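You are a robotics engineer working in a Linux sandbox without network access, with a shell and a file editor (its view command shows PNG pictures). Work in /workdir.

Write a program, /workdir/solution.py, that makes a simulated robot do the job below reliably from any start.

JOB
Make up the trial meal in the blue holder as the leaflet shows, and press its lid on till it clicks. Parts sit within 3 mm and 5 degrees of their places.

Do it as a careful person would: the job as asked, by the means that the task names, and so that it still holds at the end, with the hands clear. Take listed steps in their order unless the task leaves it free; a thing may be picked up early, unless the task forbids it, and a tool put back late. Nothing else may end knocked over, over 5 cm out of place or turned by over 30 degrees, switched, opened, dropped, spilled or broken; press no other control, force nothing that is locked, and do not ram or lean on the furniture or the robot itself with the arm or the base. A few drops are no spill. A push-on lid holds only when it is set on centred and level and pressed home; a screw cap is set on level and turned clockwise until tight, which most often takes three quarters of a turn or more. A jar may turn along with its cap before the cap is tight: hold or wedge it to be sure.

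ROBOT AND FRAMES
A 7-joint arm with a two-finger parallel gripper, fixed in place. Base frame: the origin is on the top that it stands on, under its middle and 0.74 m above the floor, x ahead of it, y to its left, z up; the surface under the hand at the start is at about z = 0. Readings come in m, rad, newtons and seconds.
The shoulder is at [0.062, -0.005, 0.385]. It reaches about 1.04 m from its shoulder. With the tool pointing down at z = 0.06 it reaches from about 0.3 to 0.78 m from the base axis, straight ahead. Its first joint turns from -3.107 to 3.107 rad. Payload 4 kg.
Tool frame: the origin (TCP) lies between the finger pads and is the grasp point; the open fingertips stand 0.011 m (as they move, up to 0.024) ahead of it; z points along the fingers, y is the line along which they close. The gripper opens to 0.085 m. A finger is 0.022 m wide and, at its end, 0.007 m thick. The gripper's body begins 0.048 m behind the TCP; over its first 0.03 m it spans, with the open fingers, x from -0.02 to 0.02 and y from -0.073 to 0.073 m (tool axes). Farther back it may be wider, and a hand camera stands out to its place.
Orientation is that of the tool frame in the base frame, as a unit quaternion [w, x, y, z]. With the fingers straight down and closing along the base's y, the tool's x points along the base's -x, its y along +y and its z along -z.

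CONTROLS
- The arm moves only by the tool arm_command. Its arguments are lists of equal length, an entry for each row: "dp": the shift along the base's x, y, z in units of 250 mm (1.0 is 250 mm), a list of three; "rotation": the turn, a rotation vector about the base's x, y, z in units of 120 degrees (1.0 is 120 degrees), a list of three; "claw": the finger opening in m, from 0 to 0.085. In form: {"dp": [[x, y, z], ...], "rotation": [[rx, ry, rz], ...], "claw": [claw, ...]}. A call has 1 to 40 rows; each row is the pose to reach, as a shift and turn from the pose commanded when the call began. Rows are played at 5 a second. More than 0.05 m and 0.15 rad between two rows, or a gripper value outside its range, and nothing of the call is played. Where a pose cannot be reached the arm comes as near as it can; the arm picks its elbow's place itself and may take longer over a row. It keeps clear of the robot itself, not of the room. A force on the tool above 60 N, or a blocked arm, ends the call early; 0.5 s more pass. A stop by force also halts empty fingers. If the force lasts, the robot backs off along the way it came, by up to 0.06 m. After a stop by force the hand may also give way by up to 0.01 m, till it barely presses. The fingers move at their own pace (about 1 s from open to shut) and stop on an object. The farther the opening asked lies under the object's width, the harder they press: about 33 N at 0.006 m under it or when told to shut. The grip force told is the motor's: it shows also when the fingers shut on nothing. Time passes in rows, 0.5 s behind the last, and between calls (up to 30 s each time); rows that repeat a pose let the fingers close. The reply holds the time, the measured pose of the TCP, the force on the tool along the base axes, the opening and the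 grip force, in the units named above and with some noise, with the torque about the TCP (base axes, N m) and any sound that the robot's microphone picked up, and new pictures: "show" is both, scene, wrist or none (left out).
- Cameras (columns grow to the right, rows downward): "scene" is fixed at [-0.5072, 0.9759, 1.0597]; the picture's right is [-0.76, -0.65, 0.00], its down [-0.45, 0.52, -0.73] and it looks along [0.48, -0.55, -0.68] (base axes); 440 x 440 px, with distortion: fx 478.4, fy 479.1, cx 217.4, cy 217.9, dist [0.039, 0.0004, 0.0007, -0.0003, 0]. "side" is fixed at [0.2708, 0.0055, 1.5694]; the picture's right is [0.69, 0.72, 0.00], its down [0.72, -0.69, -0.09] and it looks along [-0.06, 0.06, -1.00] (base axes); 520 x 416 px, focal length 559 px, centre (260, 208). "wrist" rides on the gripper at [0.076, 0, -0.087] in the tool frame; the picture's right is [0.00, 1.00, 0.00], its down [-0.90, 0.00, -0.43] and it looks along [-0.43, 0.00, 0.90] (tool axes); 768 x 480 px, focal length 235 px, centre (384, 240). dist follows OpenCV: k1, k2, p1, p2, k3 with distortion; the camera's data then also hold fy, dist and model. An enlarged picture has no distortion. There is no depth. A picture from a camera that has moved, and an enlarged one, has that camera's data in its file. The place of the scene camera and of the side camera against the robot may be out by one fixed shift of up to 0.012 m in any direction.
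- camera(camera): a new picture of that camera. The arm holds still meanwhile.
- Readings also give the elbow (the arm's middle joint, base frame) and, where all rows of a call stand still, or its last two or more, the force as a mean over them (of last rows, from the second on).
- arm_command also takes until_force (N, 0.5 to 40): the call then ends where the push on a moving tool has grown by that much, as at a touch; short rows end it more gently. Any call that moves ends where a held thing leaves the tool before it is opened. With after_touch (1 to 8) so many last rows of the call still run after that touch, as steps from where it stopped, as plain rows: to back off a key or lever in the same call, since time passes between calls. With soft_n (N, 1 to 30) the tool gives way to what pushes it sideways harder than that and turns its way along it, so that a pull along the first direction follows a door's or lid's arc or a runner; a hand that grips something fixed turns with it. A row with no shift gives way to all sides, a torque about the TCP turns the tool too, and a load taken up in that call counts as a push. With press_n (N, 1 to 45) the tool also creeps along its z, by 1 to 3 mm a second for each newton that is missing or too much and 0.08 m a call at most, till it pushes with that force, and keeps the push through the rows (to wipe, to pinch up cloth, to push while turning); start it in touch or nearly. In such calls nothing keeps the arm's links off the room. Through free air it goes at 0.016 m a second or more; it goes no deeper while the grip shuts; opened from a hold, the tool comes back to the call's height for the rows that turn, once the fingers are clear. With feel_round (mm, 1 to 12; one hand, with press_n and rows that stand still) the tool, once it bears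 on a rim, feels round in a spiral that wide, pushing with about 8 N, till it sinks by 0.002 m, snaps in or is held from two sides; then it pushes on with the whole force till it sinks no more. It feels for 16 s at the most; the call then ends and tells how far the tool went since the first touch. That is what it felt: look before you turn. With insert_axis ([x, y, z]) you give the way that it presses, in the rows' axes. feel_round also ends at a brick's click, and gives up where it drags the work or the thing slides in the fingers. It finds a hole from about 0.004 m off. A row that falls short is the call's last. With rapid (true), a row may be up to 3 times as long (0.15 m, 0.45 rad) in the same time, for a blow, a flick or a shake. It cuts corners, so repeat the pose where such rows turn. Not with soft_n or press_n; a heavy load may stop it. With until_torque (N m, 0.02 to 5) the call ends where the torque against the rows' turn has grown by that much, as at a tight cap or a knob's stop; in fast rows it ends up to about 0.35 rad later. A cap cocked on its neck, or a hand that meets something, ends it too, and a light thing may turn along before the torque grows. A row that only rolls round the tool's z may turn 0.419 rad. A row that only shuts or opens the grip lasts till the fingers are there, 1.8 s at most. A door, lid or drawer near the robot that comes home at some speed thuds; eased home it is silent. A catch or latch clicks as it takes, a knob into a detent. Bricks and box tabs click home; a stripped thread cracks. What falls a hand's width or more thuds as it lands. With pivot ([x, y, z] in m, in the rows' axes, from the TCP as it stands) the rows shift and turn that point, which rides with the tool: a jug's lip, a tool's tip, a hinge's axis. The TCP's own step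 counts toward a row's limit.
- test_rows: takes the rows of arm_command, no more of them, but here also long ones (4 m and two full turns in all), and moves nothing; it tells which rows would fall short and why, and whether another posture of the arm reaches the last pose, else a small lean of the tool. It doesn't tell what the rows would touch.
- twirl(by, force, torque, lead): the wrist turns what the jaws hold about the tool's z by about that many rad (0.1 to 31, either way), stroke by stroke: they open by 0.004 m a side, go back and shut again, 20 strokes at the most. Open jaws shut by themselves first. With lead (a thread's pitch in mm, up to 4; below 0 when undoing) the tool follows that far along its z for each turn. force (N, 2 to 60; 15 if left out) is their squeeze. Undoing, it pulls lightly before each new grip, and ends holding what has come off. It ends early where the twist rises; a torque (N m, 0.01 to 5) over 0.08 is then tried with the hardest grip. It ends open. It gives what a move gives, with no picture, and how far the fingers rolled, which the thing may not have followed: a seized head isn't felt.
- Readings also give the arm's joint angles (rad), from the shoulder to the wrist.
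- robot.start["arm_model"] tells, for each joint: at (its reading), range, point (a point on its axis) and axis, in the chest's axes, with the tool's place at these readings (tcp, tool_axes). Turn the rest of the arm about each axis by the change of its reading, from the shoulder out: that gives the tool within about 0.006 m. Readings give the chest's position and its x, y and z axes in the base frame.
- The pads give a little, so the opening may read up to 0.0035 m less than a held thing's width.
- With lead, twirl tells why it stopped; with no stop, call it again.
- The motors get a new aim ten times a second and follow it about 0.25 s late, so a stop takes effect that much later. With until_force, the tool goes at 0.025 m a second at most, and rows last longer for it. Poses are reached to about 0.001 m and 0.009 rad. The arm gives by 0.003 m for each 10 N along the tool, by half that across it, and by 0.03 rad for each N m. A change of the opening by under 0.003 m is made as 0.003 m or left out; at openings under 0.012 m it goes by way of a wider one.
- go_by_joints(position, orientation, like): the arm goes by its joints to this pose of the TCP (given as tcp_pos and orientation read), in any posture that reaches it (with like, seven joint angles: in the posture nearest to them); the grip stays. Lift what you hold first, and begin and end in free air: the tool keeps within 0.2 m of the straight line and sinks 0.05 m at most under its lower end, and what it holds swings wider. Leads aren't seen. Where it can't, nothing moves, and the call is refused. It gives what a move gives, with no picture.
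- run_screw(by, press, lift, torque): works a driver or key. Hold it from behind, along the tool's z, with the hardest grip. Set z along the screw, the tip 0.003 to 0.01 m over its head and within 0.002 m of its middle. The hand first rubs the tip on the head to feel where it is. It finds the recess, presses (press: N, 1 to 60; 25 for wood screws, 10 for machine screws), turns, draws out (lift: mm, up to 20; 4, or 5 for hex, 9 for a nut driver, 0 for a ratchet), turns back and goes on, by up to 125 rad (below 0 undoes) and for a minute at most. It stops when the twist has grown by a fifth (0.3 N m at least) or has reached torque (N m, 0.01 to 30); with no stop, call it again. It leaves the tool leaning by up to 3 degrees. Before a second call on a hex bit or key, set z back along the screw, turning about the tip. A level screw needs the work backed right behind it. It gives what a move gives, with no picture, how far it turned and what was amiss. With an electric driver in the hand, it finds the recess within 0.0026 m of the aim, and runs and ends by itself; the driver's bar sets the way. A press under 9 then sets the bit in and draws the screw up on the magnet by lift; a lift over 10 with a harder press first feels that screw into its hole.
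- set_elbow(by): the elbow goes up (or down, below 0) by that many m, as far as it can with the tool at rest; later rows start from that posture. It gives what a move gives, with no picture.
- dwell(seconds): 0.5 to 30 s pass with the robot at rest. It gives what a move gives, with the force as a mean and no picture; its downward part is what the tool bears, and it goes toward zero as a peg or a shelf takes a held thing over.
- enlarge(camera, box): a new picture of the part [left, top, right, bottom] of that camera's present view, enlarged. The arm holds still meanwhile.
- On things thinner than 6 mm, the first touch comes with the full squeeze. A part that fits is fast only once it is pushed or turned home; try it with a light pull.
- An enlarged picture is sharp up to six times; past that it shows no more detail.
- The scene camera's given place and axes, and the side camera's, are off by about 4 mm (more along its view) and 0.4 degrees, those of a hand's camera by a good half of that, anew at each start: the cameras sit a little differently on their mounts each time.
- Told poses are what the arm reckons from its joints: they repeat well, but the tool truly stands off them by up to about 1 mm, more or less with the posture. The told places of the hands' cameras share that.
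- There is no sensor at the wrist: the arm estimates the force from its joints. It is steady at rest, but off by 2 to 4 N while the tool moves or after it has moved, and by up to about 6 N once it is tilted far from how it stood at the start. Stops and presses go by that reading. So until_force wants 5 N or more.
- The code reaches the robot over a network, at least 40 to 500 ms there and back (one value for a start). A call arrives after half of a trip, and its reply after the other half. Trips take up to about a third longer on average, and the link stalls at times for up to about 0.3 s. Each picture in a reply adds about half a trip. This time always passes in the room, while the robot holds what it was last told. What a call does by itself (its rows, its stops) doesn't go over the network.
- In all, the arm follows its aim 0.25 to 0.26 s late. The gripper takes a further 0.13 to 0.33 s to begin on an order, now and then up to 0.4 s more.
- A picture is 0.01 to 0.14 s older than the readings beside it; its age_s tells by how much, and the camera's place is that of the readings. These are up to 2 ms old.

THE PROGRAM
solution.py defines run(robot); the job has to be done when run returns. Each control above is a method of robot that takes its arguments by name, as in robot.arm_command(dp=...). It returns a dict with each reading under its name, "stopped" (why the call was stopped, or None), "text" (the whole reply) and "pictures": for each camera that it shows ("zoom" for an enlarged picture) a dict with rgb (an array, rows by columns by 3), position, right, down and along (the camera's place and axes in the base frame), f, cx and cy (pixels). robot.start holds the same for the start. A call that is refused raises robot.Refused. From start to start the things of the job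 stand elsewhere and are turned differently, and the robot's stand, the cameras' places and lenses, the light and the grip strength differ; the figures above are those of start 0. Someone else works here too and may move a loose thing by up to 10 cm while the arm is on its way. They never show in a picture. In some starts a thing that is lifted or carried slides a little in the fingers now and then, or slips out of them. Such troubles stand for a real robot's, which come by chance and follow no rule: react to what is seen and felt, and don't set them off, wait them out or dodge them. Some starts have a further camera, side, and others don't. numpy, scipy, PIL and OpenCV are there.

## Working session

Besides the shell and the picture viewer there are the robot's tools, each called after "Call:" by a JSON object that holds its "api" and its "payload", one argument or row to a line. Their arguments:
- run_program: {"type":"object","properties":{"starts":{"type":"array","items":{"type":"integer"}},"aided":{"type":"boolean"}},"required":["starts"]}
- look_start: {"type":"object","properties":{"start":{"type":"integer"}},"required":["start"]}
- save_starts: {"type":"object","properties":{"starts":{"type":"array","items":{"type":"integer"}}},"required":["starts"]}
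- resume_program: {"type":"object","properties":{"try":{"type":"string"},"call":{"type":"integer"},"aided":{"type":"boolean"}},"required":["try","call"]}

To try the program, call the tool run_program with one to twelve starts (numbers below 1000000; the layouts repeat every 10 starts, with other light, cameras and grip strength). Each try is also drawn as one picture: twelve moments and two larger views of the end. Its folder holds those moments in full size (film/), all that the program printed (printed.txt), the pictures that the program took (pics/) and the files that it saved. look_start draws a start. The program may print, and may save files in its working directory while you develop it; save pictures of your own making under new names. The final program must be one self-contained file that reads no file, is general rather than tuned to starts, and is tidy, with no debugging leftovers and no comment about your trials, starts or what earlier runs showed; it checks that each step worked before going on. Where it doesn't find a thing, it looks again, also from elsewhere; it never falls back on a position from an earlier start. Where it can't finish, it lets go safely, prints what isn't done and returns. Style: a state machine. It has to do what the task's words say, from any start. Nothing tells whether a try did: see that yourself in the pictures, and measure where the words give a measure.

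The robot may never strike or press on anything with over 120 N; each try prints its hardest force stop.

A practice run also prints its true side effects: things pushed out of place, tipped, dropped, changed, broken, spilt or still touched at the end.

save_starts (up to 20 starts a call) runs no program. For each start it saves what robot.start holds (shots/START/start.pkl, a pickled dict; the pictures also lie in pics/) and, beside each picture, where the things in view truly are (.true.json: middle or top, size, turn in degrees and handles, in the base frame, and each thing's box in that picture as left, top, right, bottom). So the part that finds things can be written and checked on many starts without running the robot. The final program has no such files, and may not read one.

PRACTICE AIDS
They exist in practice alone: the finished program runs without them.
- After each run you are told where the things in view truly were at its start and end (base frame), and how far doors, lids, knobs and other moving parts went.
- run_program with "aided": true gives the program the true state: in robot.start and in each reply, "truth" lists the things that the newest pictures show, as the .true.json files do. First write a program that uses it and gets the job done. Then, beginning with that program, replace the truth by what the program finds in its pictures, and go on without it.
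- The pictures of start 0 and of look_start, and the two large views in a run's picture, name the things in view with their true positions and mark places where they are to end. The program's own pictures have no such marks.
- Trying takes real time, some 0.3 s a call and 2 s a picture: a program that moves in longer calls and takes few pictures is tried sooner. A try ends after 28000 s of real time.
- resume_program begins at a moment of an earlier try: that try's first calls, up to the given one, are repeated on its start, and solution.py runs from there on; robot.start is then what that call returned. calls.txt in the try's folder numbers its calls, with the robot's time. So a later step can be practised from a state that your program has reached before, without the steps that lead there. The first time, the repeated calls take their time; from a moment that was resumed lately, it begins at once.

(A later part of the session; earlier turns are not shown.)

View /workdir/start0/pics/000_scene.png

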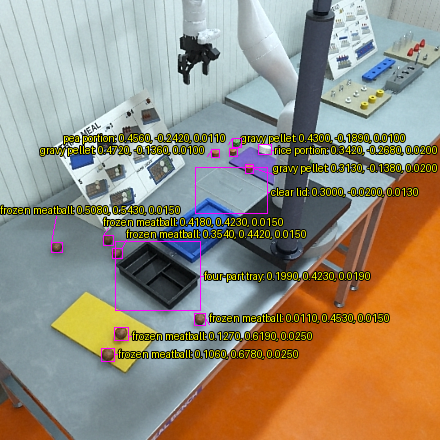

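```bash
cd /workdir; sed -n 1,140p runs/015_start34/log.txt | cut -c1-230; tail -40 runs/015_start34/log.txt | cut -c1-230
```

```text
   0.0 STATE survey 
   1.2   #1 arm 3  [0.5202, 0.1504, 0.3272] w 0.0852 0.1 F [0.5, 0.1, 0.2] q [-0.13, 0.59, -0.73, 1.47, 0.4, 1.24, 2.48]   
   3.4   #2 arm 8  [0.52, 0.1504, 0.4201] w 0.0852 0.1 F [0.5, 2.3, 0.1] q [-0.12, 0.52, -0.76, 1.25, 0.35, 1.5, 2.54]   
   8.0   #3 arm 20  [0.2593, 0.3463, 0.5168] w 0.0852 0.1 F [1.9, 0.6, -0.8] q [0.47, 0.03, -0.59, 1.51, 0.02, 1.34, -0.02]   
   8.0   #4 PIC p0004_survey
  10.9   #5 arm 10  [0.422, 0.1684, 0.5168] w 0.0852 0.1 F [0.4, 0.8, -1.6] q [0.15, 0.02, -0.28, 1.52, 0.0, 1.35, 0.0]   
  10.9   #6 PIC p0006_survey
  13.8   #7 arm 10  [0.4533, -0.0693, 0.5167] w 0.0852 0.1 F [1.6, 0.6, -0.2] q [-0.16, 0.01, 0.03, 1.52, -0.0, 1.34, 0.01]   
  13.8   #8 PIC p0008_survey
  16.6   #9 arm 10  [0.3429, -0.2823, 0.516] w 0.0852 0.0 F [-0.9, 2.2, -0.2] q [-0.46, 0.0, 0.33, 1.54, -0.0, 1.33, 0.0]   
  16.6   #10 PIC p0010_survey
  19.5   #11 arm 10  [0.1289, -0.393, 0.5167] w 0.0852 0.0 F [-0.2, 1.4, -0.2] q [-0.76, -0.01, 0.65, 1.54, -0.0, 1.34, 0.01]   
  19.5   #12 PIC p0012_survey
  22.5   #13 arm 11  [-0.1334, -0.3343, 0.5237] w 0.0852 0.0 F [0.1, 0.1, -0.1] q [-1.18, 0.09, 1.03, 1.44, -0.09, 1.52, 0.11]   
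  22.5   #14 PIC p0014_survey
  25.4   #15 arm 10  [0.0927, -0.3684, 0.5371] w 0.0852 0.0 F [0.7, 0.2, -0.8] q [-0.9, 0.2, 0.78, 1.26, -0.14, 1.78, 0.16]   
  25.4   #16 PIC p0016_survey
  28.8   #17 arm 12  [0.3631, -0.2114, 0.5372] w 0.0852 0.0 F [-0.8, 0.7, -1.1] q [-0.32, 0.18, 0.37, 1.25, -0.06, 1.78, 0.07]   
  28.8   #18 PIC p0018_survey
  32.1   #19 arm 12  [0.4171, 0.0963, 0.5369] w 0.0852 0.1 F [-1.0, 0.4, -1.2] q [0.23, 0.18, -0.04, 1.24, 0.0, 1.77, -0.0]   
  32.1   #20 PIC p0020_survey
  34.9   #21 arm 10  [0.2973, 0.2837, 0.5372] w 0.0852 0.0 F [0.4, 1.8, 0.0] q [0.62, 0.2, -0.32, 1.23, 0.06, 1.78, -0.06]   
  34.9   #22 PIC p0022_survey
  37.6   #23 arm 9  [0.1253, 0.3734, 0.5293] w 0.0852 0.0 F [-0.1, 1.1, 0.6] q [0.94, 0.16, -0.56, 1.32, 0.09, 1.64, -0.09]   
  37.6   #24 PIC p0024_survey
  44.8   #25 arm 16  [0.2463, 0.1514, 0.1999] w 0.0852 0.0 F [0.2, 0.7, -0.7] q [0.4, 0.27, -0.32, 2.44, 0.19, 0.46, 1.29]   
  44.8   #26 PIC p0026_survey
  50.5   #27 arm 24  [0.2466, 0.1515, 0.2003] w 0.0852 0.2 F [-1.3, 0.6, -1.8] q [1.02, 0.25, 0.41, 2.45, -0.22, 0.46, -0.99]   
  51.9   #28 arm 4  [0.2466, 0.1519, 0.2002] w 0.0852 0.0 F [-0.2, 1.1, -0.1] q [1.06, 0.26, 0.47, 2.46, -0.26, 0.47, -1.19]   
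  51.9   #29 PIC p0029_survey
  55.9   #30 arm 16  [0.2464, 0.1516, 0.1998] w 0.0852 0.1 F [-1.1, 1.7, -0.8] q [0.72, 0.25, 0.05, 2.44, -0.03, 0.45, 0.04]   
  55.9   #31 PIC p0031_survey
  58.5   #32 arm 3  [0.2463, 0.1515, 0.1997] w 0.0 24.0 F [-1.0, 1.4, -0.9] q [0.72, 0.25, 0.05, 2.44, -0.03, 0.45, 0.04]   
  58.5   #33 PIC p0033_survey
  61.1   #34 arm 3  [0.2463, 0.1515, 0.1996] w 0.0848 0.1 F [-0.8, 1.4, -0.8] q [0.72, 0.25, 0.05, 2.44, -0.03, 0.45, 0.04]   
  61.1  holder [0.2391 0.149  0.     4.715 ] err [-0.001   0.0011  0.0017  0.0024  0.0045  0.0017] leaflet [0.4724 0.1609 0.     4.8004] tray [0.3279 0.3518 0.     0.0481] lid [ 0.2902 -0.0762  0.      6.1811] mats [(array([0.2768
  61.1     rice portion [ 0.19   -0.2112  0.    ] 0.164 err [-5.   0.8] z 0.01 tilt 0 yaw -124.0
  61.1     gravy pellet [ 0.2103 -0.2886  0.    ] 0.144 err [ 0.3 -0.6] z 0.01 tilt 0 yaw 18.0
  61.1     gravy pellet [ 0.2577 -0.271   0.    ] 0.143 err [0.7 0. ] z 0.01 tilt 0 yaw 89.0
  61.1     meatball [0.4504 0.587  0.    ] 0.127 err [-4.6 -8. ] z 0.0 tilt 0 yaw 158.0
  61.1     meatball [0.3402 0.6917 0.    ] 0.126 err [ -1.8 -11.3] z 0.0 tilt 0 yaw 86.0
  61.1     rice portion [ 0.5126 -0.2278  0.    ] 0.118 err [-3.4 -1.8] z 0.0 tilt 0 yaw -51.0
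  61.1     meatball [-0.0017  0.4583  0.    ] 0.113 err [ 0.3 -6.7] z 0.0 tilt 0 yaw 32.0
  61.1     gravy pellet [ 0.2355 -0.3785  0.    ] 0.113 err [-0.5  0.5] z 0.0 tilt 0 yaw -77.0
  61.1     meatball [0.0557 0.501  0.    ] 0.112 err [ 0.7 -8. ] z 0.0 tilt 0 yaw 114.0
  61.1     meatball [0.131  0.3562 0.    ] 0.109 err [ 1.  -5.8] z 0.0 tilt 0 yaw 72.0
  61.1     pea portion [ 0.3402 -0.2658  0.    ] 0.107 err [-1.8 -1.8] z 0.01 tilt 0 yaw -51.0
  61.1     meatball [0.0814 0.2335 0.    ] 0.107 err [ 2.4 -4.5] z 0.0 tilt 0 yaw -180.0
  61.1     pea portion [ 0.3255 -0.3708  0.    ] 0.097 err [-0.5  0.2] z 0.0 tilt 0 yaw 70.0
  61.1     pea portion [0.3869 0.0494 0.    ] 0.095 err [-0.1 -1.6] z 0.0 tilt 0 yaw 107.0
  61.1     rice portion [0.1518 0.0762 0.    ] 0.056 err [-43.2 288.2] z 0.01 tilt 0 yaw -124.0
  61.1     rice portion [0.1492 0.0962 0.    ] 0.054 err [-45.8 308.2] z 0.01 tilt 0 yaw -124.0
  61.1     rice portion [-0.0826 -0.1394  0.    ] 0.037 err [-277.6   72.6] z 0.01 tilt 0 yaw -124.0
  61.1  cpu 10.5
  61.1 STATE fetch_tray 
  70.0   #35 arm 11  [0.3283, 0.2859, 0.1757] w 0.0848 0.0 F [-0.2, 0.3, 0.6] q [0.58, 0.52, -0.23, 2.08, 0.08, 0.47, 0.72]   
  70.0   #36 PIC p0036_fetch_tray
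  75.5   #37 arm 23  [0.3248, 0.3366, 0.1005] w 0.0276 0.1 F [1.1, 1.3, -0.5] q [1.02, 0.76, 0.34, 2.01, -0.88, 0.51, -1.11]   
  77.1   #38 arm 5  [0.3235, 0.3442, 0.0904] w 0.0276 0.0 F [1.0, 1.9, 0.0] q [1.01, 0.77, 0.28, 2.08, -1.13, 0.38, -1.26]   
  80.1   #39 arm 12 {'until_force': 7} [0.3239, 0.3446, 0.0327] w 0.0276 0.1 F [0.9, 1.8, 0.1] q [0.85, 0.9, 0.06, 2.06, -1.4, 0.2, -0.95]   
  81.9   #40 arm 3  [0.3238, 0.3442, 0.0325] w 0.004 30.3 F [1.3, 0.4, 0.3] q [0.84, 0.9, 0.05, 2.06, -1.4, 0.19, -0.95]   
  81.9  cpu 0.2
  81.9 STATE seat_tray 
  81.9   #41 PIC p0041_seat_tray
  83.9   #42 arm 6  [0.3238, 0.344, 0.0824] w 0.004 30.0 F [0.8, 1.6, -0.8] q [0.99, 0.78, 0.26, 2.08, -1.16, 0.36, -1.23]   
  87.8   #43 arm 16  [0.2472, 0.1462, 0.0753] w 0.004 29.9 F [0.2, 1.3, -0.8] q [0.52, 0.75, 0.0, 2.38, -0.52, 0.22, 0.0]   
  87.8   #44 PIC p0044_seat_tray
  90.4   #45 arm 8 {'until_force': 6} [0.2475, 0.1467, 0.0406] w 0.004 29.9 F [-0.9, 2.4, 1.6] q [0.46, 0.87, -0.07, 2.37, -0.54, 0.09, 0.02] stopped in row 8: the force on the tool changed by as much as was asked; the commanded p
  91.6   #46 arm 3  [0.2475, 0.1467, 0.0405] w 0.02 0.0 F [-0.8, 2.6, 0.9] q [0.46, 0.87, -0.07, 2.37, -0.54, 0.09, 0.02]   
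  93.4   #47 arm 6  [0.247, 0.1467, 0.0934] w 0.02 0.1 F [-1.5, 1.7, -0.1] q [0.56, 0.69, 0.05, 2.38, -0.5, 0.29, -0.02]   
  93.4  cpu 0.2
  93.4 STATE inspect 
  95.6   #48 arm 8  [0.1815, 0.1483, 0.2416] w 0.02 0.1 F [-0.8, 0.3, -0.1] q [0.98, 0.09, 0.28, 2.44, -0.18, 0.74, -0.56]   
  95.6   #49 PIC p0049_inspect
  95.6  tray [0.2382 0.1478 0.008  4.7156] err [-0.8 -1.2] z 0.008 tilt 0 yaw -90.0
  95.6  inside [('rice', [3.9, 3.0], 0.36), ('rice', [-86.1, -4.4], 0.61)]
  95.6  cpu 0.3
  95.6 STATE fetch_food ('meatball', array([0.131 , 0.3562, 0.    ]))
  99.8   #50 arm 14  [0.1109, 0.2828, 0.1131] w 0.046 0.1 F [-0.2, 0.9, -0.5] q [1.38, 0.6, -0.02, 2.38, 0.09, 0.16, -0.17]   
  99.8   #51 PIC p0051_fetch_food
 102.2   #52 arm 6  [0.1288, 0.3599, 0.0907] w 0.046 0.1 F [-0.9, 0.6, -0.9] q [1.36, 0.72, -0.03, 2.13, 0.09, 0.29, -0.15]   
 102.2   #53 PIC p0053_fetch_food
 104.4   #54 arm 5  [0.129, 0.3598, 0.065] w 0.046 0.1 F [-0.4, 1.9, -0.8] q [1.36, 0.79, -0.02, 2.13, 0.09, 0.22, -0.16]   
 105.2   #55 arm 1  [0.129, 0.3599, 0.0652] w 0.046 0.0 F [-0.4, 2.0, -1.0] q [1.36, 0.79, -0.02, 2.14, 0.09, 0.22, -0.16]   
 106.6   #56 arm 4  [0.1287, 0.3606, 0.0654] w 0.046 0.1 F [-1.2, 1.3, -0.5] q [1.35, 0.79, -0.04, 2.13, 0.09, 0.23, -0.15]   
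 108.6   #57 arm 7 {'until_force': 6} [0.129, 0.361, 0.0327] w 0.046 0.1 F [0.0, 0.5, 0.2] q [1.36, 0.88, -0.02, 2.12, 0.09, 0.15, -0.15]   
 110.6   #58 arm 3  [0.1289, 0.3607, 0.0331] w 0.0296 15.6 F [0.2, 1.4, 0.0] q [1.36, 0.88, -0.02, 2.12, 0.09, 0.15, -0.16]   
 110.6   #59 PIC p0059_fetch_food
 110.6  piece [0.1292 0.3605 0.    ] [0. 0.] err [ 0.2 -0.5] z 0.0 tilt 1 yaw 73.0
 110.6  cpu 1.2
 110.6 STATE place_food ('meatball', array([0.1292, 0.3605, 0.    ]))
 112.7   #60 arm 6  [0.129, 0.3608, 0.0912] w 0.0296 14.9 F [-0.4, 1.0, -0.5] q [1.34, 0.72, -0.04, 2.13, 0.09, 0.3, -0.15]   
 115.1   #61 arm 9  [0.2774, 0.232, 0.0915] w 0.0296 14.2 F [-0.9, 1.3, -0.1] q [0.8, 0.68, -0.02, 2.29, 0.04, 0.17, -0.07]   
 115.1   #62 PIC p0062_place_food
 116.7   #63 arm 4 {'until_force': 6} [0.2777, 0.2325, 0.0726] w 0.0296 14.6 F [0.1, 0.2, -1.3] q [0.8, 0.74, -0.01, 2.29, 0.04, 0.11, -0.07]   
 118.1   #64 arm 3  [0.2776, 0.2324, 0.0723] w 0.0352 0.1 F [0.6, 0.2, -1.0] q [0.8, 0.74, -0.01, 2.29, 0.04, 0.11, -0.07]   
 119.7   #65 arm 5  [0.2774, 0.2323, 0.0929] w 0.0352 0.0 F [-0.1, 0.7, -1.5] q [0.8, 0.68, -0.02, 2.29, 0.04, 0.18, -0.07]   
 119.7  cpu 0.2
 119.7 STATE inspect ('meatball', array([0.1292, 0.3605, 0.    ]))
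 122.4   #66 arm 10  [0.1934, 0.1317, 0.2808] w 0.0352 0.1 F [1.3, 1.3, 0.0] q [0.77, -0.1, 0.0, 2.42, -0.01, 0.83, -0.24]   
 122.4   #67 PIC p0067_inspect
 122.4  tray [0.238  0.1481 0.008  4.7146] err [-1.  -0.9] z 0.008 tilt 0 yaw -90.0
 122.4  inside [('meat', [2.9, 0.7], 0.77), ('rice', [-6.4, -6.3], 0.32)]
 122.4  cpu 0.3
 122.4 STATE fetch_food ('meatball', array([0.0814, 0.2335, 0.    ]))
 126.1   #68 arm 12  [0.0813, 0.2115, 0.1701] w 0.046 0.1 F [-0.7, 0.9, -0.9] q [1.31, 0.44, -0.23, 2.37, 0.19, 0.56, -0.13]   
 126.1   #69 PIC p0069_fetch_food
 128.4   #70 arm 6  [0.0791, 0.2408, 0.091] w 0.046 0.0 F [-1.2, 1.5, -0.2] q [1.43, 0.69, -0.09, 2.39, 0.3, 0.22, -0.23]   
 128.4   #71 PIC p0071_fetch_food
 130.4   #72 arm 5  [0.0787, 0.2411, 0.0649] w 0.046 0.1 F [-1.3, 1.4, -0.8] q [1.45, 0.79, -0.08, 2.33, 0.29, 0.25, -0.24]   
 131.2   #73 arm 1  [0.0787, 0.2411, 0.065] w 0.046 0.0 F [-1.4, 1.3, -0.9] q [1.45, 0.79, -0.08, 2.33, 0.29, 0.25, -0.24]   
 132.7   #74 arm 4  [0.0791, 0.2404, 0.0638] w 0.046 0.1 F [-1.1, 1.9, -0.1] q [1.44, 0.79, -0.09, 2.33, 0.3, 0.25, -0.22]   
 133.4   #75 arm 1  [0.0791, 0.2404, 0.0638] w 0.046 0.0 F [-0.9, 1.9, -0.1] q [1.44, 0.79, -0.09, 2.33, 0.3, 0.25, -0.22]   
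 134.9   #76 arm 4  [0.0793, 0.2405, 0.0652] w 0.046 0.1 F [-0.5, 1.5, -1.1] q [1.45, 0.79, -0.08, 2.33, 0.3, 0.24, -0.23]   
 136.9   #77 arm 7 {'until_force': 6} [0.0792, 0.2408, 0.0336] w 0.046 0.2 F [-1.3, 1.6, -0.2] q [1.48, 0.89, -0.04, 2.32, 0.31, 0.15, -0.24]   
 139.2   #78 arm 3  [0.0792, 0.2408, 0.0338] w 0.0308 19.7 F [-1.5, 1.6, 0.1] q [1.48, 0.89, -0.04, 2.32, 0.31, 0.15, -0.24]   
 139.2   #79 PIC p0079_fetch_food
 139.2  piece [0.079  0.2357 0.    ] [0. 0.] err [-0.  -2.3] z 0.0 tilt 0 yaw -180.0
 139.2  cpu 1.0
 139.2 STATE place_food ('meatball', array([0.079 , 0.2357, 0.    ]))
 141.2   #80 arm 6  [0.0794, 0.2406, 0.0913] w 0.0308 19.7 F [-1.4, -0.2, -0.9] q [1.42, 0.71, -0.12, 2.33, 0.28, 0.33, -0.22]   
 143.9   #81 arm 10  [0.2809, 0.2018, 0.0916] w 0.0308 20.2 F [-0.4, 1.6, -0.7] q [0.7, 0.74, -0.06, 2.14, 0.12, 0.47, -0.08]   
 144.7   #82 arm 1  [0.2806, 0.202, 0.0918] w 0.0308 20.0 F [-0.4, 1.8, -0.7] q [0.7, 0.74, -0.06, 2.14, 0.12, 0.47, -0.08]   
 146.1   #83 arm 4  [0.2815, 0.2023, 0.0907] w 0.0308 19.7 F [-1.2, 0.6, -0.8] q [0.68, 0.74, -0.08, 2.14, 0.12, 0.48, -0.07]   
 146.1   #84 PIC p0084_place_food
 147.7   #85 arm 4 {'until_force': 6} [0.2816, 0.2022, 0.0733] w 0.0308 19.5 F [-0.4, 1.3, 0.9] q [0.69, 0.79, -0.07, 2.14, 0.12, 0.43, -0.07]   
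 149.3   #86 arm 3  [0.2817, 0.2022, 0.0735] w 0.0352 0.1 F [-0.3, 1.3, 1.1] q [0.69, 0.78, -0.07, 2.14, 0.12, 0.43, -0.07]   
 150.8   #87 arm 4  [0.2819, 0.2023, 0.0923] w 0.0352 0.1 F [-1.8, 3.0, -0.5] q [0.68, 0.74, -0.08, 2.14, 0.12, 0.48, -0.07]   
 150.8  cpu 0.2
 150.8 STATE inspect ('meatball', array([0.079 , 0.2357, 0.    ]))
 153.4   #88 arm 10  [0.1939, 0.1316, 0.2807] w 0.0352 0.1 F [-0.2, 1.4, -1.2] q [0.63, -0.1, -0.12, 2.41, -0.02, 0.83, -0.21]   
 153.4   #89 PIC p0089_inspect
 153.4  tray [0.238  0.1482 0.008  4.7142] err [-1.  -0.8] z 0.008 tilt 0 yaw -90.0
 153.4  inside [('meat', [0.4, 0.9], 0.79), ('meat', [2.0, 0.8], 0.76)]
 153.4  cpu 0.3
 153.4 STATE fetch_food ('meatball', array([0.0557, 0.501 , 0.    ]))
 157.6   #90 arm 15  [0.0561, 0.4258, 0.113] w 0.046 0.1 F [-0.7, 1.0, 0.1] q [1.39, 0.75, -0.27, 1.92, 0.36, 0.52, -0.33]   
 157.6   #91 PIC p0091_fetch_food
 159.8   #92 arm 6  [0.0558, 0.5093, 0.0916] w 0.046 0.1 F [-0.2, 0.5, 0.2] q [1.4, 0.94, -0.29, 1.54, 0.33, 0.78, -0.26]   
 159.8   #93 PIC p0093_fetch_food
 474.6   #291 arm 12  [0.2598, 0.3453, 0.5158] w 0.0852 0.2 F [1.4, -0.8, -0.5] q [1.64, -0.0, 0.6, 1.54, 0.0, 1.34, 0.0]   
 474.6   #292 PIC p0292_survey
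 477.4   #293 arm 10  [0.4221, 0.168, 0.5163] w 0.0852 0.1 F [0.9, 0.3, -1.9] q [1.27, -0.01, 0.84, 1.55, 0.01, 1.34, -0.0]   
 477.4   #294 PIC p0294_survey
 480.3   #295 arm 10  [0.4532, -0.07, 0.5164] w 0.0852 0.0 F [-0.6, 0.9, -2.3] q [1.07, -0.04, 1.22, 1.56, 0.04, 1.34, -0.02]   
 480.3   #296 PIC p0296_survey
 483.1   #297 arm 10  [0.3429, -0.2828, 0.516] w 0.0852 0.1 F [0.2, 1.3, -1.4] q [0.78, -0.15, 1.4, 1.56, 0.19, 1.35, -0.17]   
 483.1   #298 PIC p0298_survey
 486.0   #299 arm 10  [0.1294, -0.394, 0.5158] w 0.0852 0.0 F [-0.9, 1.0, -0.5] q [0.29, -0.26, 1.38, 1.56, 0.33, 1.38, -0.31]   
 486.0   #300 PIC p0300_survey
 489.0   #301 arm 11  [-0.1332, -0.3357, 0.5226] w 0.0848 0.2 F [-0.2, 1.3, -0.8] q [-0.16, -0.35, 1.49, 1.45, 0.41, 1.59, -0.4]   
 489.0   #302 PIC p0302_survey
 491.9   #303 arm 10  [0.0929, -0.3688, 0.5364] w 0.0848 0.0 F [-0.1, 2.1, 0.2] q [0.72, -0.42, 1.67, 1.27, 0.42, 1.85, -0.42]   
 491.9   #304 PIC p0304_survey
 495.1   #305 arm 12  [0.3635, -0.2126, 0.5365] w 0.0852 0.0 F [0.9, -0.4, -1.1] q [1.6, -0.45, 1.64, 1.27, 0.44, 1.87, -0.45]   
 495.1   #306 PIC p0306_survey
 498.3   #307 arm 12  [0.4173, 0.095, 0.5364] w 0.0852 0.1 F [-0.2, 1.7, 0.4] q [2.46, -0.44, 1.63, 1.27, 0.44, 1.86, -0.45]   
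 498.3   #308 PIC p0308_survey
 501.9   #309 arm 10  [0.2977, 0.2825, 0.5363] w 0.0848 0.1 F [-0.9, 2.0, 0.4] q [3.06, -0.44, 1.64, 1.28, 0.43, 1.85, -0.44]   
 501.9   #310 PIC p0310_survey
 503.7   #311 arm 9  [0.2964, 0.2833, 0.5364] w 0.0852 0.1 F [-0.6, 1.0, 0.2] q [3.06, -0.45, 1.61, 1.28, 0.44, 1.86, -0.46]   REACH
 503.7 TROUBLE survey out of reach
 503.7  holder [0.2391 0.149  0.     4.715 ] err [-0.001   0.0011  0.0017  0.0024  0.0045  0.0017] leaflet [0.4724 0.1609 0.     4.8004] tray [0.2383 0.1478 0.008  4.7144] lid [ 0.2902 -0.0762  0.      6.1811] mats [(array([0.2768
 503.7     pea portion [ 0.3402 -0.2658  0.    ] 0.107 err [-1.8 -1.8] z 0.01 tilt 0 yaw -51.0
 503.7     pea portion [ 0.3255 -0.3708  0.    ] 0.097 err [-0.5  0.2] z 0.0 tilt 0 yaw 70.0
 503.7     pea portion [0.3869 0.0494 0.    ] 0.095 err [-0.1 -1.6] z 0.0 tilt 0 yaw 107.0
 503.7     rice portion [0.1518 0.0762 0.    ] 0.056 err [-114.2  -40.8] z 0.012 tilt 0 yaw -47.0
 503.7     rice portion [0.1492 0.0962 0.    ] 0.054 err [-116.8  -20.8] z 0.012 tilt 0 yaw -47.0
 503.7     rice portion [-0.0826 -0.1394  0.    ] 0.037 err [-348.6 -256.4] z 0.012 tilt 0 yaw -47.0
 503.7     rice portion [0.4259 0.543  0.    ] 0.04 err [159.9 426. ] z 0.012 tilt 0 yaw -47.0
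 503.7     rice portion [ 0.2185 -0.409   0.    ] 0.035 err [-297.5 -184. ] z 0.0 tilt 0 yaw -50.0
 503.7  cpu 0.9
 503.7 STATE recover ('rice portion', array([0.1518, 0.0762, 0.    ]))
 504.9   #312 arm 6  [0.2973, 0.2803, 0.5509] w 0.0852 0.0 F [-0.3, 1.0, -1.8] q [3.05, -0.36, 1.73, 1.24, 0.36, 1.85, -0.35]   REACH
 504.9 TROUBLE recover out of reach
 504.9  cpu 0.0
 504.9 STATE recover ('rice portion', array([0.1518, 0.0762, 0.    ]))
 506.1   #313 arm 6  [0.2992, 0.2802, 0.567] w 0.0852 0.0 F [-0.2, 1.0, -1.4] q [3.06, -0.4, 1.67, 1.18, 0.4, 1.91, -0.39]   REACH
 506.1 TROUBLE recover out of reach
 506.1  cpu 0.0
```

```bash
cd /workdir; cat dev/t19.py; cat dev/t17.py; cat dev/t18.py; cat dev/t12.py; grep -h TROUBLE runs/01[45]*/log.txt | cut -c8- | sort | uniq -c
```

```text
from lib import *
for d in sorted(glob.glob('runs/01[45]_start3?')):
    M=list(metas(d+'/p*.pkl')); V=[loadp(m['file'])['view'] for m in M[:11]]
    for v in V: v.camera.white=M[-1]['white']
    T=list({(t['name'],tuple(t['centre'])):t for m in M[:11] for t in m['truth']}.values()); h=M[-1]['holder']
    foot = rings((0.07, 0.1), (0.07, 0.3), count=8) + SHOULDER * [1, 1, 0]
    plan=Plan(V,raised(h,0.024),WORK_AREA,0.0025,[STAND,foot,leaflet_face(M[-1]['leaflet'],0.006)])
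    L=plan.layers('light'); C=plan.layers('cream')
    A=median(np.array([plan.spots(l, RICE.radius).clip(-0.25, 0.3) / 5+ plan.spots(c, RICE.radius).clip(-0.02) for l,c in zip(L,C)]))
    B=plan.spots(median(C),RICE.radius*0.9)
    out=[]
    for S in (A,B):
        P=peaks_of(plan,{RICE:S},0.008); P=[p for p in P if not any(apart(p.foot,t['centre'])<0.03 and 'rice' not in t['name'] and 'portion' in t['name'] or apart(p.foot,t['centre'])<0.03 and ('meat' in t['name'] or 'gravy' in t['name']) for t in T)]
        out.append(' '.join(('*' if apart(near(T,'rice',p.foot)['centre'],p.foot)<0.02 else '')+f'{p.score*1000:.0f}' for p in P[:9]))
    print(d[-2:],out)
    if d[-2:] in('30','35','39'): 
        cv2.imwrite(f'v/s{d[-2:]}.png',np.hstack([gray(median(C),-0.03,0.09),gray(A,0,0.1),gray(B,0,0.1)]))
from lib import *
R={}; n=0
for d in sys.argv[1:]:
    for m in metas(d+'/p*inspect.pkl'):
        v=loadp(m['file'])['view']; tt=near(m['truth'],'tray',m['tray']); true=np.r_[tt['centre'][:2],0.008,m['tray'][3]]
        tray,fit=fit_flat([v],TRAY,m['tray'],'dark',(0.005,0.002))
        P=find_contents([v],tray); T=[t for t in m['truth'] if any(k in t['name'] for k in FOODS) and (np.abs(local(t['centre'],true)[:2])<TRAY_INSIDE).all()]
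        n+=1
        if any(t['centre'][2]>0.03 for t in T): continue
        for t in T:
            p=min(P,key=lambda p:apart(p.foot,t['centre'])) if P else None
            if p is None or apart(p.foot,t['centre'])>0.008 or p.food.name not in t['name']: print(m['file'],'MISS',t['name'],t['centre'][2],t['tilt'],p and (p.food.name,apart(p.foot,t['centre']))); continue
            P.remove(p); sg=os.environ.get('SG') or p.food.signal.replace('grain','light'); q=fit_piece([v],p.food,p.foot,0.012,stages=[(p.food.signal.replace('grain','light'),0.005),(sg,0.0025)])
            e=((q.foot-tray[:3])-(np.array(t['centre'])-true[:3]))@turn(true[3])*1000
            if t['centre'][2]>0.03 or (t['tilt']>5 and p.food is not MEATBALL): print(m['file'],'HIGH',t['name'],t['centre'][2],t['tilt'],round(q.score,2),e[:2]); continue
            R.setdefault(p.food.name,[]).append(np.r_[e[:2],p.score,q.score,redness([v],q.foot+UP*0.018)])
        for p in P: print(m['file'],'EXTRA',p.food.name,p.score,local(p.foot,tray))
print(n)
for f,a in R.items(): a=np.array(a); print(f,len(a),'mean',a.mean(0),'std',a.std(0),'min',a.min(0),'max',a.max(0))
from lib import *
R={}
def beside(food):
    return lambda view,points: np.abs((points-view.tcp)@view.tool_axes[:,1])<0.75*food.radius
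for d in sys.argv[1:]:
    M=list(metas(d+'/p*.pkl'))
    for i,m in enumerate(M):
        if 'place_food' in m['file'] and all('fetch_food' in M[i-k]['file'] for k in (1,2,3)):
            food=FOODS[m['food']]; j=i-3
            while 'fetch_food' in M[j-1]['file'] and M[j-1]['food']==m['food'] and M[j]['t']-M[j-1]['t']<8: j-=1
            t=near(M[i-2]['truth'],food.name,M[i-2]['foot']); 
            if t['tilt']>3 or t['foot_top_z'][0]>0.011: continue
            V=[loadp(M[k]['file'])['view'] for k in (j,i-2,i-1,i)]
            true=np.r_[t['centre'][:2],t['foot_top_z'][0]]
            lev=fit_piece(V[:2],food,true+0.001,true[2])
            off=(lev.foot-V[2].tcp)@V[2].tool_axes; off[1]=0
            row=[]
            for v,k in ((V[2],i-1),(V[3],i)):
                foot=v.tcp+v.tool_axes@off
                for st in ([(food.signal,0.009),(food.signal,0.004),('colour',0.002)],[(food.signal,0.009),(food.signal,0.004)]):
                    vals,sc=fit_body([v],lambda x:food.body+foot+v.tool_axes[:,0]*x[0],[0.0],st,usable=beside(food))
                    row+=[vals[0]*1000,sc]
                tr=near(M[k]['truth'],food.name,foot); row.append((tr['centre']-foot-UP*food.height/2)@v.tool_axes[:,0]*1000)
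            R.setdefault(food.name,[]).append(row+[row[5]-row[0],row[7]-row[2]])
print('grip: colour x,score, signal x,score, truth | hover same | diffs')
for f,a in R.items():
    a=np.array(a); print(f,len(a)); print(' mean',a.mean(0).round(1)); print(' std ',a.std(0).round(1)); print(' min ',a.min(0).round(1)); print(' max ',a.max(0).round(1))
from lib import *
R={}
if os.environ.get("ALL"): LAST.update({f:"colour" for f in FOODS})
for d in sys.argv[1:]:
    M=list(metas(d+'/p*.pkl'))
    for i,m in enumerate(M):
        if 'place_food' in m['file'] and all('fetch_food' in M[i-k]['file'] for k in (1,2,3)):
            food=FOODS[m['food']]; j=i-3
            while 'fetch_food' in M[j-1]['file'] and M[j-1]['food']==m['food'] and M[j]['t']-M[j-1]['t']<8: j-=1
            t=near(M[i-2]['truth'],food.name,M[i-2]['foot']); 
            if t['tilt']>3 or t['foot_top_z'][0]>0.011: continue
            V=[loadp(M[k]['file'])['view'] for k in (j,i-2,i-1,i)]
            true=np.r_[t['centre'][:2],t['foot_top_z'][0]]; ax=turn(m['pose'][3]*0+M[i-2]['pose'][3])
            free=fit_piece(V[:2],food,true+[0.002,-0.002,0.005-true[2]]); lev=fit_piece(V[:2],food,free.foot,true[2]); 
            one=fit_piece(V[1:2],food,free.foot,true[2]); top=fit_piece(V[:1],food,free.foot,true[2]); g=fit_piece(V[2:3],food,free.foot,true[2])
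            tg=np.r_[near(M[i-1]['truth'],food.name,true)['centre'][:2],true[2]]
            R.setdefault(food.name,[]).append(np.r_[(free.foot-true)@ax,np.array(free.tilt)/10,((lev.foot-true)@ax)[:2],((one.foot-true)@ax)[:2],((top.foot-true)@ax)[:2],((g.foot-tg)@ax)[:2],free.score/1000]*1000)
print('free xyz, tilt*100 | level xy | hover xy | top xy | grip xy | score')
for f,a in R.items():
    a=np.array(a); print(f,len(a)); print(' mean',a.mean(0).round(1)); print(' std ',a.std(0).round(1)); print(' max ',np.abs(a).max(0).round(1), a[:,-1].min())
      1 TROUBLE fetch_food a meatball does not show clearly
      1 TROUBLE fetch_food a rice portion does not show clearly
      2 TROUBLE fetch_food a rice portion is not where it was
      3 TROUBLE fetch_food no free way for the hand
      5 TROUBLE fetch_food no room for the fingers at a rice portion
      1 TROUBLE fetch_food the fingers did not shut on a meatball
      1 TROUBLE fetch_food the fingers met something on their way down
      1 TROUBLE place_food stopped in row 19: the held thing left the tool; the commanded pose is now the measured one
      5 TROUBLE recover out of reach
      3 TROUBLE survey out of reach
```

```bash
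cd /workdir; cat dev/t6.py | head -30; python3 dev/t6.py runs/014_start3? runs/015_start3? 2>&1 | grep -v meat | cut -c1-170 | head -70
```

```text
from lib import *
import ast
def calls(d):
    out={}
    for l in open(d+'/log.txt'):
        m=re.match(r'\s*([\d.]+)\s+#(\d+) (arm|go_) (\d+) (\{.*?\})? ?(\[.*?\]) w ([\d.]+) ([\d.]+) F (\[.*?\]) q (\[.*?\])(.*)',l)
        if m: out[int(m[2])]=dict(t=float(m[1]),opt=m[5],p=np.array(eval(m[6])),w=float(m[7]),g=float(m[8]),F=eval(m[9]),q=eval(m[10]),rest=m[11].strip())
    return out
for d in sys.argv[1:]:
    C=calls(d); M=list(metas(d+'/p*.pkl')); print('==',d)
    for i,m in enumerate(M):
        if 'place_food' in m['file'] and m['slot'] is not None and i+1<len(M) and 'inspect' in M[i+1]['file']:
            n=int(re.search(r'p(\d+)_',m['file'])[1]); nx=M[i+1]
            food=FOODS[m['food']]; tr=near(nx['truth'],'tray',m['slot']); 
            fr=np.r_[tr['centre'][:2],0,np.radians(tr['yaw'])]
            if abs(wrap(fr[3]-m['tray'][3]))>1: fr[3]+=np.pi
            uv=min(food.slots,key=lambda s:apart(s,local(m['slot'],fr)))
            held=near(m['truth'],food.name,m['pose']); 
            old=[tuple(t['centre']) for t in m['truth'] if t is not held]
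            land=[t for t in nx['truth'] if food.name in t['name'] and min([np.linalg.norm(np.array(t['centre'])-o) for o in old]+[1])>0.008]
            land=min(land,key=lambda t:apart(t['centre'],m['slot'])) if land else None
            rel=C[n+1]; drop=held['foot_top_z'][0]-(m['pose'][2]-rel['p'][2])-0.012
            f=lambda p:np.round((local(np.r_[p[:2],0],fr)[:2]-uv)*1000,1)
            print(f"{food.name[:4]} {np.round(np.array(uv)*1000)} hd {np.degrees(wrap(m['pose'][3]-fr[3])):5.0f} ln {np.degrees(m['pose'][4]):3.0f} w {m['width']*1000:.1f} g {rel['g']:4.1f} drop {drop*1000:3.0f} slot {f(m['slot'])} held {f(held['centre'])} tilt {held['tilt']:3} land {f(land['centre']) if land else None} z {land['centre'][2] if land else None} tilt {land['tilt'] if land else None} {rel['rest']}")
== runs/014_start30
grav [-82. -36.] hd   150 ln   0 w 27.2 g  5.4 drop  28 slot [ 1.2 -0.1] held [0.3 0. ] tilt   0 land [1.3 0. ] z 0.022 tilt 0 
grav [-49. -36.] hd   105 ln  25 w 27.2 g  4.8 drop  20 slot [ 1.1 -0. ] held [0. 1.] tilt   0 land [0. 1.] z 0.022 tilt 0 
grav [-16. -36.] hd   150 ln   4 w 27.2 g  5.3 drop  27 slot [1.  0.1] held [-0.3  0. ] tilt   0 land [-1.3  1. ] z 0.022 tilt 0 
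rice [31. 27.] hd    75 ln  16 w 45.6 g  3.9 drop  11 slot [1.  0.3] held [0.  1.8] tilt   0 land [1.  1.8] z 0.024 tilt 0 
pea  [80. 36.] hd   120 ln   8 w 30.8 g  5.6 drop  26 slot [1.  0.3] held [-1.   2.7] tilt   1 land [-2.   1.7] z 0.023 tilt 0 
pea  [80.  0.] hd   120 ln  12 w 31.2 g  6.2 drop  26 slot [1.1 0.3] held [-1.  3.] tilt   0 land [-1.  3.] z 0.023 tilt 0 
pea  [ 80. -36.] hd   135 ln  20 w 31.2 g  7.1 drop  22 slot [1.2 0.3] held [-2.   2.3] tilt   0 land [-3.   2.3] z 0.023 tilt 0 
== runs/014_start31
grav [-82. -36.] hd   150 ln   0 w 26.9 g  7.7 drop  28 slot [-0.6  1.6] held [-0.4  1.4] tilt   0 land [-1.8  1.4] z 0.022 tilt 0 
grav [-49. -36.] hd   105 ln   4 w 27.7 g  5.6 drop  17 slot [-0.6  1.3] held [0.2 1.4] tilt   0 land [0.2 1.4] z 0.022 tilt 0 
grav [-16. -36.] hd   105 ln   8 w 27.2 g  7.4 drop  14 slot [-0.6  1.2] held [0.1 0.6] tilt   1 land [-0.6  1.4] z 0.022 tilt 0 
rice [31. 27.] hd   105 ln   4 w 45.1 g  3.6 drop  20 slot [-0.2  0.9] held [0.1 1.1] tilt   0 land [-0.6  1.8] z 0.024 tilt 0 
rice [ 31. -27.] hd   105 ln  12 w 45.6 g  4.3 drop  10 slot [-0.6  2.4] held [ 1.5 -5.3] tilt   0 land [-1.3 -2.5] z 0.035 tilt 90 
pea  [80. 36.] hd   105 ln   8 w 30.8 g  6.4 drop  28 slot [-0.2  1.3] held [-0.8  1.9] tilt   0 land [1.3 1.2] z 0.023 tilt 0 
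pea  [80.  0.] hd   120 ln  12 w 30.8 g  8.4 drop  26 slot [-0.3  1.2] held [-1.5  3.5] tilt   0 land [-0.8  1.4] z 0.023 tilt 0 
pea  [ 80. -36.] hd   135 ln  20 w 30.5 g  6.7 drop  23 slot [-0.6  1.1] held [-2.2  2.4] tilt   1 land [-2.2  2.4] z 0.023 tilt 0 
== runs/015_start32
grav [-82. -36.] hd   150 ln  12 w 27.2 g  4.5 drop  30 slot [ 1.2 -0.5] held [0.3 1. ] tilt   1 land [3.3 1. ] z 0.022 tilt 0 
grav [-49. -36.] hd    90 ln   0 w 27.2 g  7.3 drop  14 slot [ 1.2 -0.2] held [1. 1.] tilt   0 land [1. 1.] z 0.022 tilt 0 
grav [-16. -36.] hd   150 ln   4 w 27.5 g  5.9 drop  28 slot [1.2 0.2] held [-0.3  1. ] tilt   1 land [-0.3  0. ] z 0.022 tilt 0 
rice [31. 27.] hd   105 ln  16 w 45.6 g  4.8 drop  13 slot [0.5 0.6] held [ 2.  -6.2] tilt   0 land [ 2.  -7.2] z 0.024 tilt 0 
rice [31. 27.] hd   105 ln   4 w 44.5 g  2.9 drop  21 slot [0.5 0.8] held [-1.   3.8] tilt   0 land [-1.   3.8] z 0.048 tilt 0 
== runs/015_start33
grav [-82. -36.] hd   150 ln   0 w 27.2 g  4.3 drop  27 slot [ 0.4 -0.2] held [-1.7  1. ] tilt   0 land [-1.7  1. ] z 0.022 tilt 0 
grav [-49. -36.] hd   105 ln   8 w 27.6 g  3.0 drop  13 slot [ 0.  -0.2] held [-1.  3.] tilt   0 land [-2.  3.] z 0.022 tilt 0 
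grav [-16. -36.] hd   150 ln   4 w 27.6 g  4.8 drop  28 slot [ 0.1 -0.2] held [-2.3  1. ] tilt   1 land [-0.3  2. ] z 0.022 tilt 0 
rice [31. 27.] hd    75 ln   8 w 45.6 g  2.6 drop  12 slot [ 0.1 -0.1] held [0.  0.8] tilt   0 land [ 0.  -0.2] z 0.024 tilt 0 
rice [ 31. -27.] hd   120 ln  12 w 45.6 g  3.2 drop   9 slot [ 0.  -0.1] held [-1.   0.2] tilt   1 land [-1.   0.2] z 0.024 tilt 0 
pea  [80. 36.] hd   120 ln   8 w 31.2 g  3.3 drop  26 slot [ 0.2 -0.2] held [0.  1.7] tilt   0 land [-1.   0.7] z 0.023 tilt 0 
pea  [80.  0.] hd   120 ln  12 w 30.8 g  4.2 drop  25 slot [ 0.1 -0.2] held [-1.  3.] tilt   0 land [-2.  3.] z 0.023 tilt 0 
== runs/015_start34
grav [-82. -36.] hd   150 ln   4 w 27.6 g  6.9 drop  28 slot [ 0.5 -0.6] held [0.3 1. ] tilt   0 land [0.3 0. ] z 0.022 tilt 0 
grav [-49. -36.] hd   105 ln   8 w 27.2 g  7.6 drop  13 slot [ 0.7 -0.6] held [1. 1.] tilt   0 land [-0.  2.] z 0.022 tilt 0 
grav [-16. -36.] hd   120 ln  12 w 27.2 g  6.9 drop  25 slot [ 0.7 -0.4] held [-0.3  1. ] tilt   0 land [-0.3  1. ] z 0.022 tilt 0 
rice [31. 27.] hd   105 ln   8 w 45.2 g  4.5 drop  22 slot [ 0.5 -0.2] held [ 1.  -0.2] tilt   0 land [ 1.  -0.2] z 0.024 tilt 0 
rice [31. 27.] hd   120 ln   8 w 44.0 g  0.1 drop -28 slot [ 0.4 -0.3] held [ 1.  -0.2] tilt   0 land [ 1.  -0.2] z 0.024 tilt 0 
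== runs/015_start35
== runs/015_start36
== runs/015_start37
== runs/015_start38
== runs/015_start39
grav [-82. -36.] hd   150 ln   0 w 27.3 g  6.6 drop  27 slot [0.2 0.7] held [0.3 0.6] tilt   0 land [-0.4  1.4] z 0.022 tilt 0 
grav [-49. -36.] hd   105 ln   8 w 27.5 g  5.0 drop  13 slot [-0.1  0.6] held [-0.5  0.6] tilt   0 land [-0.5  0.6] z 0.022 tilt 0 
grav [-16. -36.] hd    90 ln  -0 w 27.3 g  6.9 drop  14 slot [-0.1  0.7] held [0.9 1.4] tilt   0 land [0.1 2.1] z 0.022 tilt 0 
rice [31. 27.] hd   105 ln  25 w 44.9 g  4.3 drop  16 slot [-0.2  0.7] held [-0.6  0.4] tilt   0 land [-0.6  0.4] z 0.024 tilt 0 
rice [ 31. -27.] hd   105 ln  -0 w 44.9 g  2.8 drop  -0 slot [-0.3  0.9] held [ 1.5 -2.5] tilt   0 land [ 0.8 -3.2] z 0.024 tilt 0 
pea  [80. 36.] hd   120 ln   0 w 31.2 g  4.4 drop  26 slot [-0.2  0.7] held [-0.8  1.9] tilt   0 land [-0.8  1.9] z 0.023 tilt 0 
```

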